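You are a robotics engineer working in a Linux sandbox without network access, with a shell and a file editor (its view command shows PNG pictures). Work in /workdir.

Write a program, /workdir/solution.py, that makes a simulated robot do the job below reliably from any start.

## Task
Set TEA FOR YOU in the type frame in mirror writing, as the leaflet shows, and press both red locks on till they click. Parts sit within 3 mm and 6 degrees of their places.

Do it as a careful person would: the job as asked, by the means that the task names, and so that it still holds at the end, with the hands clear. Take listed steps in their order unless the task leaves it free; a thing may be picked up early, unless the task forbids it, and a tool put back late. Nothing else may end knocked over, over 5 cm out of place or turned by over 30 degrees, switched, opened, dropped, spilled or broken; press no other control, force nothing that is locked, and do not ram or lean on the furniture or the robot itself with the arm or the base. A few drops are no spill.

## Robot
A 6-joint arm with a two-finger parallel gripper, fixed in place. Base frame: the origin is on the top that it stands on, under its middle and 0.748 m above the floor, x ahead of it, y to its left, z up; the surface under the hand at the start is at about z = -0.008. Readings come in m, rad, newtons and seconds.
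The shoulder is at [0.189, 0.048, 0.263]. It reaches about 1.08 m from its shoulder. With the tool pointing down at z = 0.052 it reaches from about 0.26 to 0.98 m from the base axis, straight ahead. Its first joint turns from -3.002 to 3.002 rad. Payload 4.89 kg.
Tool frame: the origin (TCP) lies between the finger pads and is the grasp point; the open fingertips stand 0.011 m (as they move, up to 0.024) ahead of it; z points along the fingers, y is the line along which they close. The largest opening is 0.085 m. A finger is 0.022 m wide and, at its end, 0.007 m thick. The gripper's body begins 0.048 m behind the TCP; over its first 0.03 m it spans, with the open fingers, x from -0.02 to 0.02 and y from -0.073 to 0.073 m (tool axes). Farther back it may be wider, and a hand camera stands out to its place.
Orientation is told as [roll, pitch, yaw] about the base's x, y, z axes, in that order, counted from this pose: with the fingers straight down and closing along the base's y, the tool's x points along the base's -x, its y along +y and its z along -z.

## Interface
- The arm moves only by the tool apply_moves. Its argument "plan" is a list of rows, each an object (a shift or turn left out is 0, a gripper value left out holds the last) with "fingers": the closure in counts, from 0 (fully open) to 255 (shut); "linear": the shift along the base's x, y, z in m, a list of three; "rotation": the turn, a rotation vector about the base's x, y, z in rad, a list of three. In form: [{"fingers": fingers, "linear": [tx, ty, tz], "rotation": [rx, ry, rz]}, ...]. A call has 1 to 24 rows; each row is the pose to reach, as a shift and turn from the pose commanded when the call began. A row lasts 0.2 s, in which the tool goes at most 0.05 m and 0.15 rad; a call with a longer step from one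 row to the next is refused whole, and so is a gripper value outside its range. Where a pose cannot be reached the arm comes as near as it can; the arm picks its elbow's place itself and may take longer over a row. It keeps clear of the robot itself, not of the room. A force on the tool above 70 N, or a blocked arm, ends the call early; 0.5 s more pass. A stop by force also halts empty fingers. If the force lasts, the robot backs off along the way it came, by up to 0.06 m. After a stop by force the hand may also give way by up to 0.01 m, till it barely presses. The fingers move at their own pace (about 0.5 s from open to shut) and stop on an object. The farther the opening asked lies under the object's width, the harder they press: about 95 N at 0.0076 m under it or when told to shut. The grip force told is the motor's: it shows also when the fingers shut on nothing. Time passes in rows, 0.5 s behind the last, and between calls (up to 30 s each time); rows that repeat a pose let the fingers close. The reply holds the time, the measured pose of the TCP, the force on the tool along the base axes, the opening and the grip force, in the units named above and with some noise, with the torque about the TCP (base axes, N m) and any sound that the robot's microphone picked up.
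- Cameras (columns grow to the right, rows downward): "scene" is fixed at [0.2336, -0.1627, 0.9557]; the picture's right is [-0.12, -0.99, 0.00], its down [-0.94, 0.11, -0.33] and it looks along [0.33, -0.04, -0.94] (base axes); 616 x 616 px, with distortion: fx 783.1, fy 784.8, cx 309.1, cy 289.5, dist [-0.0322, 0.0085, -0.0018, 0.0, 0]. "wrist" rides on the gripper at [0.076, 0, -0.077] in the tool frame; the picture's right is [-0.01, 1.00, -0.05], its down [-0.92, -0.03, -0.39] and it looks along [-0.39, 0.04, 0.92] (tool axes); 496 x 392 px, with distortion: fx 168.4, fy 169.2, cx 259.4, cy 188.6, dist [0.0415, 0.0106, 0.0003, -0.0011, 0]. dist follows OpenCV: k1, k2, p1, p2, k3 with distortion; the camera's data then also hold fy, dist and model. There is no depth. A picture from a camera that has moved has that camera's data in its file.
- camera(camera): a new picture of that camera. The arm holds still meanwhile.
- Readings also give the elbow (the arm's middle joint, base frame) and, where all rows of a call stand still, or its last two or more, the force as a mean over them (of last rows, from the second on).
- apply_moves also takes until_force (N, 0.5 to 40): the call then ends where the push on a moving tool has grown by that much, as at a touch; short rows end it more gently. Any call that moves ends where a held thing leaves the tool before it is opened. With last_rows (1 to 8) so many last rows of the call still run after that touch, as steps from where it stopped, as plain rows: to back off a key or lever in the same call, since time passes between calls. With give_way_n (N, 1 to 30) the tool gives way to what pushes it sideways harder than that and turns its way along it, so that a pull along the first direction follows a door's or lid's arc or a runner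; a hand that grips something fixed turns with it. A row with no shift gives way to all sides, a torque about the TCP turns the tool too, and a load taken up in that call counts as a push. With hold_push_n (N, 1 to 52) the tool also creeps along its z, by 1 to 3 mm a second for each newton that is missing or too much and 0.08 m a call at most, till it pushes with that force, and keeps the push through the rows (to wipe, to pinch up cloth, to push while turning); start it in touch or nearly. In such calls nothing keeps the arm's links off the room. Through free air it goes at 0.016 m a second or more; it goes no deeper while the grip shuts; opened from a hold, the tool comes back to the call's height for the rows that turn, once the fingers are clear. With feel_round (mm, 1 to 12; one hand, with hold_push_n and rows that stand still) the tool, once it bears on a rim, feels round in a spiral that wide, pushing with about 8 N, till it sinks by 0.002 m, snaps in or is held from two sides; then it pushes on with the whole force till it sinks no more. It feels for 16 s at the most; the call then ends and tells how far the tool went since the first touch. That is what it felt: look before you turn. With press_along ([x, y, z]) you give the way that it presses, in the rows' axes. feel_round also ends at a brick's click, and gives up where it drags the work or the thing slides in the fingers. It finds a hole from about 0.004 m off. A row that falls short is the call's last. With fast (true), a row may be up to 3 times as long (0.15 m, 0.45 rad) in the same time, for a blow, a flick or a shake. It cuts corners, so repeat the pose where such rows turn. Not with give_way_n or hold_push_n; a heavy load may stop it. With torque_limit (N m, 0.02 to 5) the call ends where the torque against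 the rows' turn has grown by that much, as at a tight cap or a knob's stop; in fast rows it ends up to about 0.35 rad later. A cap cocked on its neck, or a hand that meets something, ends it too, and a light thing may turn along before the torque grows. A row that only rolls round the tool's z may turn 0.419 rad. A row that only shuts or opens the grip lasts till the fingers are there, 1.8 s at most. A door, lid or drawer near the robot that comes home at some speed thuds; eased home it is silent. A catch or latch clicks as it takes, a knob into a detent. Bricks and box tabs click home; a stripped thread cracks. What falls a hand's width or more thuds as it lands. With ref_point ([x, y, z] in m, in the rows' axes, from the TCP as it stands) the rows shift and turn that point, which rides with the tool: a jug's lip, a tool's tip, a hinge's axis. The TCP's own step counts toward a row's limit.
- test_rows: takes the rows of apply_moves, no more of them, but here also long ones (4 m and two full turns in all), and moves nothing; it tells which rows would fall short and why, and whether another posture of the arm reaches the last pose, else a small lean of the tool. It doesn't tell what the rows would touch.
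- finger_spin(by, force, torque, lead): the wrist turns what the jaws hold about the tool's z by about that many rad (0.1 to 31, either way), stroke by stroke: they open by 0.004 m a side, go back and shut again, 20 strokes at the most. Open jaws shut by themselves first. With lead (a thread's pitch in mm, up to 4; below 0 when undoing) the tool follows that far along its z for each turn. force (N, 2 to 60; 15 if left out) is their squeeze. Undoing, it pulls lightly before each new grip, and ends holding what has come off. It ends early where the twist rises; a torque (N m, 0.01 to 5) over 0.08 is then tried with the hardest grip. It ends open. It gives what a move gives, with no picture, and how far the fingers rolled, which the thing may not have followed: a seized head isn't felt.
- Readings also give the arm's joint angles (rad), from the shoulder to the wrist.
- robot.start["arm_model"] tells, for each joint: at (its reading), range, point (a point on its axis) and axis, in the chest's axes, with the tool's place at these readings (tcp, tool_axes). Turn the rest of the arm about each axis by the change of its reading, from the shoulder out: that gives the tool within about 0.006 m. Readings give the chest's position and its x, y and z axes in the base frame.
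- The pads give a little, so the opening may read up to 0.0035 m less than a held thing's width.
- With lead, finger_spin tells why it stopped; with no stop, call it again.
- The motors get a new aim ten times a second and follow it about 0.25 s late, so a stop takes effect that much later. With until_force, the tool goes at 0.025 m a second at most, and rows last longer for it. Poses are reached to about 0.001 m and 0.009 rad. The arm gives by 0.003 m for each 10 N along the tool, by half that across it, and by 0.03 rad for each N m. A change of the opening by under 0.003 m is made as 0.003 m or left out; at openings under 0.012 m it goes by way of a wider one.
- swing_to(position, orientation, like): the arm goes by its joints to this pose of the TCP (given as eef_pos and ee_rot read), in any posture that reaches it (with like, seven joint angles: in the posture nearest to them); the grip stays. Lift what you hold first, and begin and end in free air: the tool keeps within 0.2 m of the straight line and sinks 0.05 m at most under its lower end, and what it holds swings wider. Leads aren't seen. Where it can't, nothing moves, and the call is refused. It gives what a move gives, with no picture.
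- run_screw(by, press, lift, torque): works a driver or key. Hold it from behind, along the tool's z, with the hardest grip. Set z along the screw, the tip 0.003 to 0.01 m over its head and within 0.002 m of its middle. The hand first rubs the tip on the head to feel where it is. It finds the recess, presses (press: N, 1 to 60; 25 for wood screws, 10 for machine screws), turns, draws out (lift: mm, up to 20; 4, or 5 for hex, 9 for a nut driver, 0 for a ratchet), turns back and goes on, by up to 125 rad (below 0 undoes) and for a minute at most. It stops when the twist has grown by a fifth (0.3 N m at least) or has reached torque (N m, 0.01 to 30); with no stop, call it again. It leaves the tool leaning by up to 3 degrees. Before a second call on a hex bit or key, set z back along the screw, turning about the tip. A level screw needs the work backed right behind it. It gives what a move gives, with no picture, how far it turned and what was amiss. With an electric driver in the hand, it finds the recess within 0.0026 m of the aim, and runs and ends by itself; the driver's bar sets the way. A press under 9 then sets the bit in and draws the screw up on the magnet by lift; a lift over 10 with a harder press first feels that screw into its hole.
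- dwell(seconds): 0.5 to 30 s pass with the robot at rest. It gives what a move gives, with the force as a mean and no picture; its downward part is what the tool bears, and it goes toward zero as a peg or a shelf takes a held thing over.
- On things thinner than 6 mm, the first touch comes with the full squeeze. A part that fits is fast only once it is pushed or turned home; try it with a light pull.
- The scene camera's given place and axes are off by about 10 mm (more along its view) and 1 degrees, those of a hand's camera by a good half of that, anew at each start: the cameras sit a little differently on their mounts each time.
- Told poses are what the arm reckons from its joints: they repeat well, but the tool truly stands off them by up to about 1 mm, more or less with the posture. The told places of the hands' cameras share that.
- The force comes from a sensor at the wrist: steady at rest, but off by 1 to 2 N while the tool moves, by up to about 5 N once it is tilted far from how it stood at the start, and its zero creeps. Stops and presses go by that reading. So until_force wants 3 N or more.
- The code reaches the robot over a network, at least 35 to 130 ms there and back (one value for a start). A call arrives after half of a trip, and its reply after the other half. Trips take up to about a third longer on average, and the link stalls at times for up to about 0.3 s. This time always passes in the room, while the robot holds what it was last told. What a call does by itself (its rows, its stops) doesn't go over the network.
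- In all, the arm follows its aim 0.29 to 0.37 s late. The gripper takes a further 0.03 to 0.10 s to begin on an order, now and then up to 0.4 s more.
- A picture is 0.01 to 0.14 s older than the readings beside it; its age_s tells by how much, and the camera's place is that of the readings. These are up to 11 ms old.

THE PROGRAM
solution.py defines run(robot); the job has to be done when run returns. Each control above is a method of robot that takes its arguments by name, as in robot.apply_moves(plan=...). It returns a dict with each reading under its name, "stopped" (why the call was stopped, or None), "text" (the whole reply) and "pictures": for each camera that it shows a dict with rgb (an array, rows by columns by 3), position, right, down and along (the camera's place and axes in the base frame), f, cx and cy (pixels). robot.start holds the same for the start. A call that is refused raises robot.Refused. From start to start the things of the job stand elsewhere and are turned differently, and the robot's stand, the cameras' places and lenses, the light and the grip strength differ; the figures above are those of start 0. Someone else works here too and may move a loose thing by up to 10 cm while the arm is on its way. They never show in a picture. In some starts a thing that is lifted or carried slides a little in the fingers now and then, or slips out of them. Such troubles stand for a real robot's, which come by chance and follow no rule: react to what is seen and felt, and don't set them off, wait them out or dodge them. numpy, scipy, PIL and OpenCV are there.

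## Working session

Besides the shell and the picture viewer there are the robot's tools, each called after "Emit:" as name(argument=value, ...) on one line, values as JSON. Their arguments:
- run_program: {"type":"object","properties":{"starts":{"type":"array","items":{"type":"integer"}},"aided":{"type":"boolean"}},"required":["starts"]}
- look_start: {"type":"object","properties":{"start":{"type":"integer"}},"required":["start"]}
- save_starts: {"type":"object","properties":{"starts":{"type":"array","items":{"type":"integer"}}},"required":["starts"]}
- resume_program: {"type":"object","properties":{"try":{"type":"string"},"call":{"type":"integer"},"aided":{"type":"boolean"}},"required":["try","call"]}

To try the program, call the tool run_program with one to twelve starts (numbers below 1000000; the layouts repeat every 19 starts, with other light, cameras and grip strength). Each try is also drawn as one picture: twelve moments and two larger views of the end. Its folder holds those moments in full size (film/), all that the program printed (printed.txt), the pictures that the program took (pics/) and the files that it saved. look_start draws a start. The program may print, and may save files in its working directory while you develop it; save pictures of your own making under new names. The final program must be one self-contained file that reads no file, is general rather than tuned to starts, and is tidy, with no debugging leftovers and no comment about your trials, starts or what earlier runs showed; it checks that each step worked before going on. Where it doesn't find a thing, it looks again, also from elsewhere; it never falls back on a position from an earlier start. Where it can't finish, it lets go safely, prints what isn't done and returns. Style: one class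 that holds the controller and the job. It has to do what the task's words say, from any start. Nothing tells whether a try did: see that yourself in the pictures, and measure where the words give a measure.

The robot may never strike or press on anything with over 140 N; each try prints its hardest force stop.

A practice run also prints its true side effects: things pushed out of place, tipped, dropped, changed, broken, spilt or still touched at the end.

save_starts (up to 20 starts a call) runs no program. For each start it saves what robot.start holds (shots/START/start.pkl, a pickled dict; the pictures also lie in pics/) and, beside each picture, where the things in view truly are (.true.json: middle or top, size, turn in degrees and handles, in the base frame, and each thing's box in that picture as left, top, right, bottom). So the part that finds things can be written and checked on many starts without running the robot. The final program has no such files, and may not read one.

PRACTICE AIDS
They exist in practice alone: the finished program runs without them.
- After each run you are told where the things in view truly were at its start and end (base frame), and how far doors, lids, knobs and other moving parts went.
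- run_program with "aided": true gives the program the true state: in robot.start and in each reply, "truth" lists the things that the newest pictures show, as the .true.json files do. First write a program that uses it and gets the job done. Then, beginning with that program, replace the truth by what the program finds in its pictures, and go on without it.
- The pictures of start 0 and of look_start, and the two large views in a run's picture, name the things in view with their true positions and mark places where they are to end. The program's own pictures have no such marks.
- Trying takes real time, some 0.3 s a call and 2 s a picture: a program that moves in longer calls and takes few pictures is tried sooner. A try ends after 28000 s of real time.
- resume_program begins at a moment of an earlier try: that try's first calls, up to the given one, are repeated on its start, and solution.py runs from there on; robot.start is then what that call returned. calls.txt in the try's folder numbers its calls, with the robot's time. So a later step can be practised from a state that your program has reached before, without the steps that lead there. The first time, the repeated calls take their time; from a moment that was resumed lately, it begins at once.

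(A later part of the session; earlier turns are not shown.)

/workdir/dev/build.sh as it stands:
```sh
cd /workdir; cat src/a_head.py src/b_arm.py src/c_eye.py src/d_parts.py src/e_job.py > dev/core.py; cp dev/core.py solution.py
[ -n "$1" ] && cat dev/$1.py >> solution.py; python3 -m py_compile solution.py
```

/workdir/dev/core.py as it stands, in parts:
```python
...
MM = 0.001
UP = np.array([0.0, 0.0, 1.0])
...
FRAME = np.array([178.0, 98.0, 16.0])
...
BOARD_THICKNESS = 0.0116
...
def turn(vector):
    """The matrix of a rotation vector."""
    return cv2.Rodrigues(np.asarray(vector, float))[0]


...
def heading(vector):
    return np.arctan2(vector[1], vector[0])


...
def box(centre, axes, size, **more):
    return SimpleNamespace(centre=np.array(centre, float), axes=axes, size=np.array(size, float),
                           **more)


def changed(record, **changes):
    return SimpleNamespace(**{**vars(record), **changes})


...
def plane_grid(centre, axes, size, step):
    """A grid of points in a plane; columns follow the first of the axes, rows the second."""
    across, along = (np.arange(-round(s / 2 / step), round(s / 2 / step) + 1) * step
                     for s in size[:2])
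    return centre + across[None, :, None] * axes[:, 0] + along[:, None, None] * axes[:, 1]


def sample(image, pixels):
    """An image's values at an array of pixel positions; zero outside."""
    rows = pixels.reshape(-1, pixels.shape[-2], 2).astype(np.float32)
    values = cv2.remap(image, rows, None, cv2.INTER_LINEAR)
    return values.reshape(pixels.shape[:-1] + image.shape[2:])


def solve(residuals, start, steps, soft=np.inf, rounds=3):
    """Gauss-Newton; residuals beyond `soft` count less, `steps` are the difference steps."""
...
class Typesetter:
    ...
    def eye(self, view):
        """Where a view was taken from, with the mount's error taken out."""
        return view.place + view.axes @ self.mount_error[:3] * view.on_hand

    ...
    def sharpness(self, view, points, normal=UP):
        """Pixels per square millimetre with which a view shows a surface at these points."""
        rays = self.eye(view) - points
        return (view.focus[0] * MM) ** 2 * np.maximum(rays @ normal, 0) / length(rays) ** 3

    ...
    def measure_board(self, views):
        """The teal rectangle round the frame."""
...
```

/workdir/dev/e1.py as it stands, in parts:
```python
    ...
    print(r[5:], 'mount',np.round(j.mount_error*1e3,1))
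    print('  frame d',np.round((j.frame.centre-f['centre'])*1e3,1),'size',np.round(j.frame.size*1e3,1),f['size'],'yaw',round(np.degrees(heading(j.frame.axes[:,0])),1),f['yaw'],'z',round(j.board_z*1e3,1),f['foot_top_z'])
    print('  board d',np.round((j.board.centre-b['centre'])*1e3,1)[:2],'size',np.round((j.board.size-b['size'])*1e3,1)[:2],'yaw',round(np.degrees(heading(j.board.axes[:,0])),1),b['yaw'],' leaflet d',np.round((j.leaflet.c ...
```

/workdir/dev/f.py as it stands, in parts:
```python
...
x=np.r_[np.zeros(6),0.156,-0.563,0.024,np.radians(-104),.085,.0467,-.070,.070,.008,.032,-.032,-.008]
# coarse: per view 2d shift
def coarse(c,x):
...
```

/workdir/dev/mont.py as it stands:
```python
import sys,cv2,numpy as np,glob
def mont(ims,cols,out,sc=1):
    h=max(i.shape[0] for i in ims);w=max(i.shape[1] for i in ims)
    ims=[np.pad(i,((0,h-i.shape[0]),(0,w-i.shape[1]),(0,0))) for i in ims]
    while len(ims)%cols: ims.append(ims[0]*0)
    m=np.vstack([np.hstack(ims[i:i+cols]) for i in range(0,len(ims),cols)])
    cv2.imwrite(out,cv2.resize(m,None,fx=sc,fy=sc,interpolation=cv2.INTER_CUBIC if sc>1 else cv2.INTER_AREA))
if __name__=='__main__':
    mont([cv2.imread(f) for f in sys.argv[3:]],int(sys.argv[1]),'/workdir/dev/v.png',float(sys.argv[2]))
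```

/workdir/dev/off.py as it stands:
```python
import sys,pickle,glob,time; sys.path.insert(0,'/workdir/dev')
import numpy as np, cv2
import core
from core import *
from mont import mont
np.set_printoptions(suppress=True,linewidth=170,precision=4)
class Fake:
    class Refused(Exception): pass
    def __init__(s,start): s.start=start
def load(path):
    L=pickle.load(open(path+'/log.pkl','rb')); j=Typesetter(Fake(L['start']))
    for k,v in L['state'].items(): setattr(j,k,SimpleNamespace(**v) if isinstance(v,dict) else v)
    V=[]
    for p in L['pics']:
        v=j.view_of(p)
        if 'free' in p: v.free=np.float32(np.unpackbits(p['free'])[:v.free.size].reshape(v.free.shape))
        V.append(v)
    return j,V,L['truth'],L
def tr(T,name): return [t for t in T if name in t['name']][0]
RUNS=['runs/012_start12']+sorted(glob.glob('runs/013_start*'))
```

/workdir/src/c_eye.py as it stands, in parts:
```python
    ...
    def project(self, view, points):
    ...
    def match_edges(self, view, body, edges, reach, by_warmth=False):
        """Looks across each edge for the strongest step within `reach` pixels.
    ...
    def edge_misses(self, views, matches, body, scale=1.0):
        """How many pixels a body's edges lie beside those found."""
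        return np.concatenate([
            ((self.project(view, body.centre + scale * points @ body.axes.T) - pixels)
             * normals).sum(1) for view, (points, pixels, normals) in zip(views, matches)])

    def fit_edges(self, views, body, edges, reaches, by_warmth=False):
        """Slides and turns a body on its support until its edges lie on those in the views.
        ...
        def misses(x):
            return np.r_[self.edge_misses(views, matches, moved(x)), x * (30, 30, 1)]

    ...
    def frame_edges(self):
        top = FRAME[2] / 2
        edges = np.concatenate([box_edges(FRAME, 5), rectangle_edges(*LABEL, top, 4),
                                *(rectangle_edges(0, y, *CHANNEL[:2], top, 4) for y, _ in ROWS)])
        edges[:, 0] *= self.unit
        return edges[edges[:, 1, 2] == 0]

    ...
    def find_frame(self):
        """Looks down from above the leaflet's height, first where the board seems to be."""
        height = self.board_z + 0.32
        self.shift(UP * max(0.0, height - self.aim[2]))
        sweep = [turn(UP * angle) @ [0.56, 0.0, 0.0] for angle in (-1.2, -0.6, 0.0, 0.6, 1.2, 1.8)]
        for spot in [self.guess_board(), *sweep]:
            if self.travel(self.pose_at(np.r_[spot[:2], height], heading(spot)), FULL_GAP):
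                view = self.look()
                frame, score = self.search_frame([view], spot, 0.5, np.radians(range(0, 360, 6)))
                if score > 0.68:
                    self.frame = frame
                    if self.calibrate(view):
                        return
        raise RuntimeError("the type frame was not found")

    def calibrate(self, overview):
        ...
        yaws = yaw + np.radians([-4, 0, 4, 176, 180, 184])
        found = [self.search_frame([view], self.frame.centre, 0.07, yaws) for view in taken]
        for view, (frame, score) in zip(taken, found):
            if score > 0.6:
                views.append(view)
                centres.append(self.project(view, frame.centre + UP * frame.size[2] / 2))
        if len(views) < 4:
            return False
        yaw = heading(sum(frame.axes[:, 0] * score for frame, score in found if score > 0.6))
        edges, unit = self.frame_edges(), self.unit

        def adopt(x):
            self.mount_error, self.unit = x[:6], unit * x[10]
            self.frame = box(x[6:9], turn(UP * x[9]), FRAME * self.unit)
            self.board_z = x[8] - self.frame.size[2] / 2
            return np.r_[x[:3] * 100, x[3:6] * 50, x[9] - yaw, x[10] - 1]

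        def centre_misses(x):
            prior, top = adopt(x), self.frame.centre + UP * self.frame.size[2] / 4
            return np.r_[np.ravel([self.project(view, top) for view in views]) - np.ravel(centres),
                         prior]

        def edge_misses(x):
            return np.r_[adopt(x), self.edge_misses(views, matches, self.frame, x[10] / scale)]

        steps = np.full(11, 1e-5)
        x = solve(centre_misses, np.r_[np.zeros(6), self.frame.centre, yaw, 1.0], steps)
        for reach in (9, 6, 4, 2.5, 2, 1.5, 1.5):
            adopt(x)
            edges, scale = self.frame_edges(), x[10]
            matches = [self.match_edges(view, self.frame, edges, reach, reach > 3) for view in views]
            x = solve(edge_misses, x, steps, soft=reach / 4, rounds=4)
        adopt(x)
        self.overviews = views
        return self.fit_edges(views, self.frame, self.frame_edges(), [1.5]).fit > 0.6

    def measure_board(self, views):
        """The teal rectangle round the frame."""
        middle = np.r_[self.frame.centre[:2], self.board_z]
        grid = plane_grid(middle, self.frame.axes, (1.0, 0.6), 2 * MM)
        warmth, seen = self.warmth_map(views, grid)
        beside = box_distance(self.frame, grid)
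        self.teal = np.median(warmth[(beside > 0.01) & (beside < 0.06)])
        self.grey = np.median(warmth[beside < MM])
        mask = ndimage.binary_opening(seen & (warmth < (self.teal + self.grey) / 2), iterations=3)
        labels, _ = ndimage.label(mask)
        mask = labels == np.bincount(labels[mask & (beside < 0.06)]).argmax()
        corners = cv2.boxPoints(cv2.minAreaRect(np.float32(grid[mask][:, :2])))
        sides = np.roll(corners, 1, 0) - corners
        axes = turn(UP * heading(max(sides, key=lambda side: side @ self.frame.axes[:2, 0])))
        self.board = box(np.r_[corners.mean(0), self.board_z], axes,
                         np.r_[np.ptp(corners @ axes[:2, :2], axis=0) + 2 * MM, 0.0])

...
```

```bash
cd /workdir && python3 - <<'E'
s=open('src/c_eye.py').read()
a=s.index("        yaw = heading(sum(frame.axes[:, 0] * score")
b=s.index("    def measure_board")
new='''        yaw = heading(sum(frame.axes[:, 0] * score for frame, score in found if score > 0.6))
        self.frame = changed(self.frame, axes=turn(UP * yaw))
        self.adjust(lambda: np.ravel(
            [self.project(view, self.frame.centre + UP * self.frame.size[2] / 4) - centre
             for view, centre in zip(views, centres)]) / 4)
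        self.adjust_to_edges(views, (9, 6, 4, 2.5, 2, 1.5, 1.5))
        self.overviews = views
        return self.fit_edges(views, self.frame, self.frame_edges(), [1.5]).fit > 0.6

    def adjust(self, misses, soft=np.inf):
        """Varies the mount's error and the frame's pose and size to make `misses()` least."""
        frame, unit = self.frame, self.unit

        def residuals(x):
            self.mount_error, self.unit = x[:6], unit * (1 + x[10])
            self.frame = box(frame.centre + x[6:9], turn(UP * x[9]) @ frame.axes, FRAME * self.unit)
            self.board_z = self.frame.centre[2] - self.frame.size[2] / 2
            return np.r_[misses(), x[:3] * 50, x[3:6] * 25, x[9:]]

        residuals(solve(residuals, np.r_[self.mount_error, np.zeros(5)], np.full(11, 1e-5), soft, 4))

    def adjust_to_edges(self, views, reaches):
        for reach in reaches:
            unit, edges = self.unit, self.frame_edges()
            matches = [self.match_edges(view, self.frame, edges, reach, reach > 3) for view in views]
            self.adjust(lambda: self.edge_misses(views, matches, self.frame, self.unit / unit),
                        reach / 4)

'''
open('src/c_eye.py','w').write(s[:a]+new+s[b:])
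E
sh dev/build.sh
cat > dev/e2.py <<'E'
from off import *
for r in RUNS:
    j,V,T,L=load(r); f=tr(T,'type frame')
    def rep(tag): print(tag,'mount',np.round(j.mount_error*1e3,1),'d',np.round((j.frame.centre-f['centre'])*1e3,1),'size',np.round(j.frame.size*1e3,1)[:2],f['size'],'yaw',round(np.degrees(heading(j.frame.axes[:,0])),1),f['yaw'],'z',round(j.board_z*1e3,1),f['foot_top_z'])
    print(r); rep(' old')
    j.adjust_to_edges(V[:7],(1.5,)*5); rep(' it ')
    t=time.time();j.adjust_to_edges(V,(2.5,2,1.5,1.5,1.5)); rep(' all')
    print('   per view', [round(float(np.median(np.abs(np.r_[j.edge_misses([v],[j.match_edges(v,j.frame,j.frame_edges(),2)],j.frame),0]))),2) for v in V], round(time.time()-t,1))
E
python3 dev/e2.py
```

```text
runs/012_start12
 old mount [ -0.3  -2.9 -10.7  -4.3  -8.2   4.4] d [ 0.4 -0.3  0.1] size [173.   95.2] [0.172, 0.095, 0.015] yaw 165.2 165.0 z 9.3 [0.01, 0.025]
 it  mount [ -0.3  -2.9 -10.9  -4.4  -8.    4.3] d [ 0.4 -0.3  0.1] size [173.1  95.3] [0.172, 0.095, 0.015] yaw 165.2 165.0 z 9.4 [0.01, 0.025]
 all mount [ -0.7  -2.4 -10.4  -1.3  -6.    0.8] d [ 0.3 -0.3  0.2] size [172.5  95. ] [0.172, 0.095, 0.015] yaw 165.5 165.0 z 9.4 [0.01, 0.025]
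   per view [0.25, 0.25, 0.5, 0.37, 0.25, 0.37, 0.37, 0.5, 0.37, 0.12, 0.12, 0.0, 0.0, 0.37, 0.25, 0.25, 0.5] 0.4
runs/013_start18
 old mount [  3.5  -2.    7.6 -10.1  -8.   -1.4] d [ 0.1 -0.2 -0.4] size [171.2  94.3] [0.17, 0.094, 0.015] yaw -89.7 -89.0 z 9.9 [0.01, 0.026]
 it  mount [  3.5  -2.    7.6 -10.   -7.9  -1.5] d [ 0.1 -0.2 -0.5] size [171.2  94.3] [0.17, 0.094, 0.015] yaw -89.7 -89.0 z 9.9 [0.01, 0.026]
 all mount [  4.1  -1.5   8.4  -6.9 -10.5  -7.2] d [ 0.2 -0.2 -0.4] size [170.4  93.8] [0.17, 0.094, 0.015] yaw -89.5 -89.0 z 9.9 [0.01, 0.026]
   per view [0.25, 0.37, 0.37, 0.25, 0.25, 0.25, 0.25, 0.5, 0.25, 0.25, 0.25, 0.0, 0.0, 0.25, 0.25, 0.25, 0.25] 0.4
runs/013_start2
 old mount [ 1.7  3.4 -0.8  5.3 -2.1  5.1] d [-0.2  0.8  0.7] size [171.4  94.3] [0.172, 0.095, 0.015] yaw -104.4 -104.0 z 9.0 [0.009, 0.024]
 it  mount [ 1.8  3.4 -0.8  5.3 -2.2  5.3] d [-0.2  0.9  0.7] size [171.4  94.3] [0.172, 0.095, 0.015] yaw -104.4 -104.0 z 9.0 [0.009, 0.024]
 all mount [ 1.2  3.4 -1.2  4.2  2.2 -1. ] d [-0.1  0.8  0.8] size [171.6  94.5] [0.172, 0.095, 0.015] yaw -104.0 -104.0 z 9.0 [0.009, 0.024]
   per view [0.25, 0.12, 0.25, 0.25, 0.25, 0.25, 0.25, 0.25, 0.12, 0.12, 0.25, 0.0, 0.0, 0.0, 0.12, 0.12, 0.25] 0.4
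runs/013_start25
 old mount [  2.    2.4  -5.2 -10.4   9.8 -11. ] d [ 0.4 -0.7  0.2] size [167.9  92.5] [0.168, 0.092, 0.015] yaw -77.3 -78.0 z 5.7 [0.006, 0.021]
 it  mount [  2.    2.4  -5.2 -10.5   9.9 -11. ] d [ 0.4 -0.7  0.2] size [168.   92.5] [0.168, 0.092, 0.015] yaw -77.3 -78.0 z 5.7 [0.006, 0.021]
 all mount [ 2.9  3.  -5.1 -7.4  3.9 -4.1] d [ 0.4 -0.7  0.3] size [167.8  92.4] [0.168, 0.092, 0.015] yaw -77.8 -78.0 z 5.8 [0.006, 0.021]
   per view [0.25, 0.25, 0.25, 0.25, 0.25, 0.25, 0.25, 0.25, 0.12, 0.12, 0.12, 0.0, 0.0, 0.19, 0.25, 0.12, 0.37] 0.4
runs/013_start3
 old mount [ 4.   2.5  3.7 -2.4  4.7 -1.8] d [ 0.1 -0.4  0.3] size [165.2  90.9] [0.167, 0.092, 0.015] yaw 44.0 44.0 z 7.9 [0.008, 0.023]
 it  mount [ 4.1  2.5  3.6 -2.5  4.6 -2.3] d [ 0.1 -0.4  0.3] size [165.2  91. ] [0.167, 0.092, 0.015] yaw 44.1 44.0 z 7.9 [0.008, 0.023]
 all mount [ 4.1  3.1  2.  -1.7  4.6  1.2] d [ 0.1 -0.3  0.5] size [166.4  91.6] [0.167, 0.092, 0.015] yaw 43.9 44.0 z 8.1 [0.008, 0.023]
   per view [0.25, 0.25, 0.37, 0.25, 0.25, 0.25, 0.25, 0.37, 0.25, 0.25, 0.12, 0.0, 0.0, 0.25, 0.25, 0.12, 0.25] 0.4
runs/013_start34
 old mount [-2.   4.8  3.9 -0.8  0.2  2.6] d [1.  0.5 0.3] size [168.9  93. ] [0.169, 0.093, 0.015] yaw 45.1 45.0 z 10.7 [0.011, 0.026]
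 it  mount [-2.   4.8  3.8 -0.8  0.2  2.4] d [1.  0.5 0.3] size [169.  93.] [0.169, 0.093, 0.015] yaw 45.1 45.0 z 10.7 [0.011, 0.026]
 all mount [-1.4  5.2  3.7  0.9 -2.9  3.1] d [0.9 0.5 0.4] size [169.2  93.1] [0.169, 0.093, 0.015] yaw 45.0 45.0 z 10.8 [0.011, 0.026]
   per view [0.25, 0.25, 0.25, 0.25, 0.25, 0.25, 0.25, 0.25, 0.12, 0.25, 0.25, 0.0, 0.0, 0.25, 0.12, 0.12, 0.25] 0.4
runs/013_start35
 old mount [ 1.3 -8.4 -8.2 -8.6 17.8 -6. ] d [ 0.7 -1.  -0.2] size [173.5  95.5] [0.173, 0.095, 0.016] yaw -76.2 -77.0 z 9.0 [0.01, 0.025]
 it  mount [ 1.3 -8.3 -8.3 -8.5 17.7 -5.8] d [ 0.7 -1.  -0.1] size [173.5  95.5] [0.173, 0.095, 0.016] yaw -76.2 -77.0 z 9.1 [0.01, 0.025]
 all mount [ 2.2 -7.  -8.1 -2.5 13.3 -1.6] d [ 0.8 -0.8  0.3] size [173.   95.2] [0.173, 0.095, 0.016] yaw -76.6 -77.0 z 9.5 [0.01, 0.025]
   per view [0.37, 0.37, 0.37, 0.25, 0.25, 0.5, 0.37, 0.5, 0.37, 0.25, 0.25, 0.0, 0.0, 0.25, 0.25, 0.37, 0.5] 0.4
runs/013_start4
 old mount [ -3.9  -0.7   0.6   4.5 -11.3  -5.2] d [-0.2 -0.3 -0.9] size [172.7  95.1] [0.173, 0.095, 0.016] yaw -57.4 -57.0 z 9.3 [0.01, 0.025]
 it  mount [ -3.9  -0.7   0.6   4.6 -11.4  -5.1] d [-0.2 -0.3 -0.9] size [172.7  95.1] [0.173, 0.095, 0.016] yaw -57.4 -57.0 z 9.3 [0.01, 0.025]
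 all mount [ -4.   -0.6   0.8   5.9 -11.1  -5.1] d [-0.2 -0.3 -0.9] size [172.5  95. ] [0.173, 0.095, 0.016] yaw -57.4 -57.0 z 9.3 [0.01, 0.025]
   per view [0.25, 0.12, 0.25, 0.25, 0.37, 0.25, 0.25, 0.37, 0.25, 0.12, 0.37, 0.0, 0.0, 0.25, 0.25, 0.37, 0.25] 0.4
runs/013_start9
 old mount [ -1.1   0.2  -1.5 -10.1  -0.2  10.4] d [-1.  -0.1 -0.8] size [169.   93.1] [0.169, 0.093, 0.015] yaw -77.2 -77.0 z 0.6 [0.001, 0.016]
 it  mount [ -1.1   0.2  -1.5 -10.1  -0.3  10.4] d [-1.  -0.1 -0.8] size [169.1  93.1] [0.169, 0.093, 0.015] yaw -77.2 -77.0 z 0.6 [0.001, 0.016]
 all mount [-1.6  0.2 -0.6 -8.9  3.1  7.2] d [-1.   0.  -0.9] size [168.4  92.7] [0.169, 0.093, 0.015] yaw -77.0 -77.0 z 0.6 [0.001, 0.016]
   per view [0.25, 0.25, 0.37, 0.25, 0.12, 0.25, 0.25, 0.37, 0.25, 0.12, 0.12, 0.0, 0.0, 0.25, 0.12, 0.25, 0.31] 0.4
```

```bash
cd /workdir && cat > dev/e3.py <<'E'
from off import *
j,V,T,L=load(sys.argv[1]); j.adjust_to_edges(V,(2.5,2,1.5,1.5))
mont([v.rgb[:,:,::-1].astype('uint8') for v in V[7:16]],3,'dev/v.png')
E
python3 dev/e3.py runs/013_start34
```

```text
(no output)
```

View /workdir/dev/v.png

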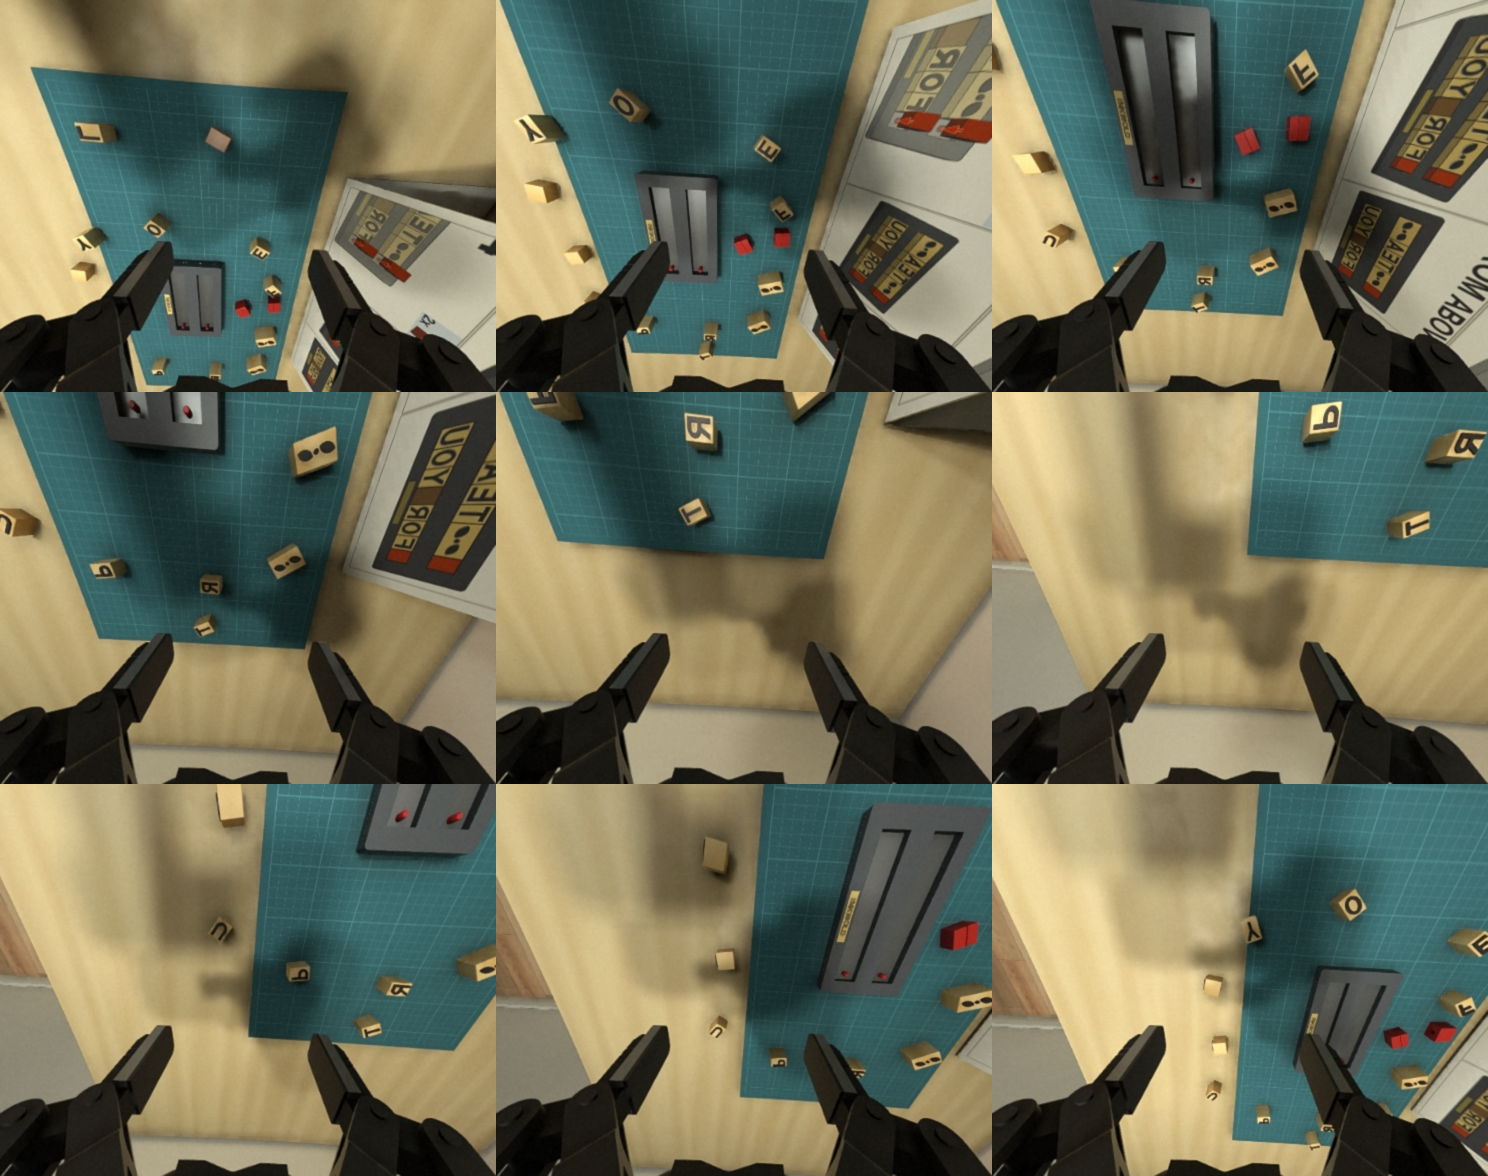

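```bash
cd /workdir && cat >> dev/off.py <<'E'
def ready(r):
    j,V,T,L=load(r); j.adjust_to_edges(V,(2.5,2,1.5,1.5)); j.measure_board(V); return j,V,T
def parts(T):
    o=[]
    for t in T:
        if ('block' in t['name'] or 'lock' in t['name']) and not any(np.linalg.norm(np.subtract(t['centre'],q['centre']))<.005 for q in o): o.append(t)
    return o
E
cat > dev/e4.py <<'E'
from off import *
j,V,T=ready(sys.argv[1]); ims=[]
for z in (j.board_z+22*j.unit, j.board_z-BOARD_THICKNESS+18*j.unit):
    grid=plane_grid(np.r_[j.board.centre[:2],z]-0.04*j.board.axes[:,1],j.board.axes,(0.74,0.44),MM)
    tot=W=col=0
    for v in V:
        px=j.project(v,grid); im=sample(np.sqrt(v.rgb),px); dy,dx=np.gradient(im,axis=(0,1)); q=((dx+1j*dy)**2).sum(-1); q/=np.abs(q)+0.3**2
        w=sample(v.free,px)*j.sharpness(v,grid)**2; tot=tot+w*q; W=W+w; col=col+w[...,None]*im
    q=tot/(W+1e-9); col=(col/(W[...,None]+1e-9))**2
    hsv=np.dstack([(np.angle(q)+np.pi)/2/np.pi*179,np.full(q.shape,160),np.abs(q)*255]).astype('uint8')
    ims+=[col[::-1,:,::-1].astype('uint8'),cv2.cvtColor(hsv,cv2.COLOR_HSV2BGR)[::-1]]
mont(ims,2,'dev/v.png')
E
time python3 dev/e4.py runs/013_start34
```

```text
real	0m2.508s
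user	0m2.687s
sys	0m0.132s
```

View /workdir/dev/v.png

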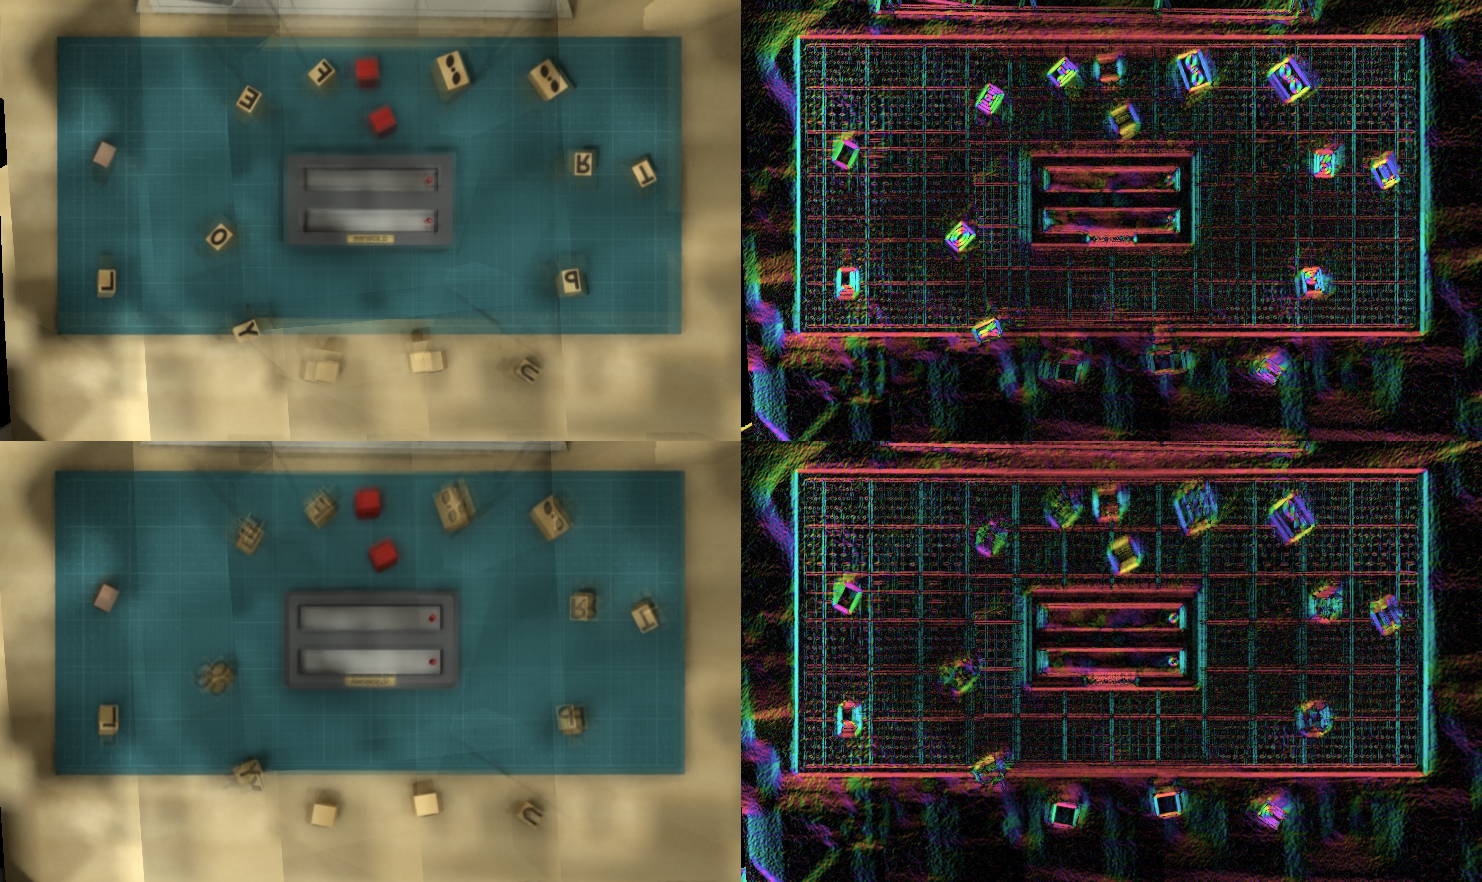

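```bash
cd /workdir && cat > dev/e5.py <<'E'
from off import *
for r in RUNS:
    j,V,T=ready(r)
    def col(grid):
        c=W=0
        for v in V:
            px=j.project(v,grid); w=sample(v.free,px)*j.sharpness(v,grid); c=c+w[...,None]*sample(v.rgb,px); W=W+w
        return np.log(c/W[...,None]+6).reshape(-1,3)
    g=np.median(col(plane_grid(j.frame.centre+UP*.0077,j.frame.axes,(.16,.012),MM)),0)
    tl=np.median(col(plane_grid(j.board.centre,j.frame.axes,(.5,.25),.01)),0)
    tb=np.median(col(plane_grid(j.board.centre-j.board.axes[:,1]*.2,j.frame.axes,(.5,.04),.01)),0)
    f=lambda c:(round(float((c-g)[0]-(c-g)[1]),2),round(float((c-g)[1]-(c-g)[2]),2),round(float((c-g)[0]),2))
    o={}
    for t in parts(T):
        c=col(plane_grid(np.r_[t['centre'][:2],t['foot_top_z'][1]],np.eye(3),(.01,.01),MM)); c=np.log(np.exp(c).mean(0))
        o.setdefault(t['name'][:2],[]).append(f(c))
    w=np.array(o['le']); print(r[5:],np.exp(g).round(),'teal',f(tl),'table',f(tb),'wood',w.min(0),w.max(0),'sp',o['sp'],'lock',o['re'])
E
python3 dev/e5.py
```

```text
012_start12 [86. 75. 78.] teal (-0.43, -0.04, -0.34) table (0.15, 0.22, 1.0) wood [0.19 0.27 0.06] [0.3  0.39 0.73] sp [(0.34, 0.2, 0.46)] lock [(1.01, 0.05, 0.56), (1.08, 0.09, 0.39)]
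013_start18 [67. 62. 64.] teal (-0.37, -0.02, -0.06) table (0.21, 0.3, 1.03) wood [0.1  0.23 0.05] [0.18 0.44 0.63] sp [(0.31, 0.4, 0.4)] lock [(1.18, 0.24, 0.83), (1.16, 0.25, 0.73)]
013_start2 [57. 50. 53.] teal (-0.42, 0.02, -0.23) table (nan, nan, nan) wood [0.18 0.22 0.21] [0.29 0.37 1.12] sp [(0.43, 0.27, 0.51)] lock [(1.22, 0.72, 0.93), (1.17, 0.62, 1.03)]
013_start25 [69. 68. 69.] teal (-0.37, 0.03, -0.28) table (0.17, 0.24, 0.97) wood [0.11 0.23 0.13] [0.19 0.37 0.97] sp [(0.27, 0.3, 0.28)] lock [(1.17, 0.51, 0.51), (1.2, 0.57, 0.33)]
013_start3 [58. 60. 65.] teal (-0.38, -0.06, -0.27) table (0.18, 0.2, 0.91) wood [0.11 0.27 0.16] [0.18 0.41 0.6 ] sp [(0.29, 0.37, 0.36)] lock [(0.86, 0.32, 0.58), (0.98, 0.39, 0.58)]
013_start34 [82. 84. 81.] teal (-0.45, -0.02, -0.37) table (0.12, 0.28, 0.9) wood [0.12 0.26 0.33] [0.2  0.41 1.07] sp [(0.25, 0.24, 0.62)] lock [(1.23, 0.15, 0.63), (1.24, 0.14, 0.6)]
013_start35 [57. 50. 50.] teal (-0.49, 0.03, -0.23) table (0.25, 0.24, 1.25) wood [0.16 0.22 0.38] [0.25 0.35 0.72] sp [(0.31, 0.19, 0.45)] lock [(1.16, -0.05, 0.8), (1.1, -0.05, 0.82)]
013_start4 [76. 75. 82.] teal (-0.4, -0.04, -0.34) table (0.21, 0.28, 0.92) wood [0.12 0.21 0.17] [0.23 0.44 0.75] sp [(0.36, 0.38, 0.34)] lock [(1.03, -0.19, 0.7), (1.17, -0.22, 0.66)]
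013_start9 [57. 59. 62.] teal (-0.57, 0.1, -0.52) table (0.13, 0.41, 0.96) wood [0.16 0.24 0.18] [0.24 0.39 0.6 ] sp [(0.32, 0.23, 0.5)] lock [(1.14, 0.53, 0.68), (1.13, 0.53, 0.66)]/workdir/dev/e5.py:8: RuntimeWarning: invalid value encountered in divide
  return np.log(c/W[...,None]+6).reshape(-1,3)
```

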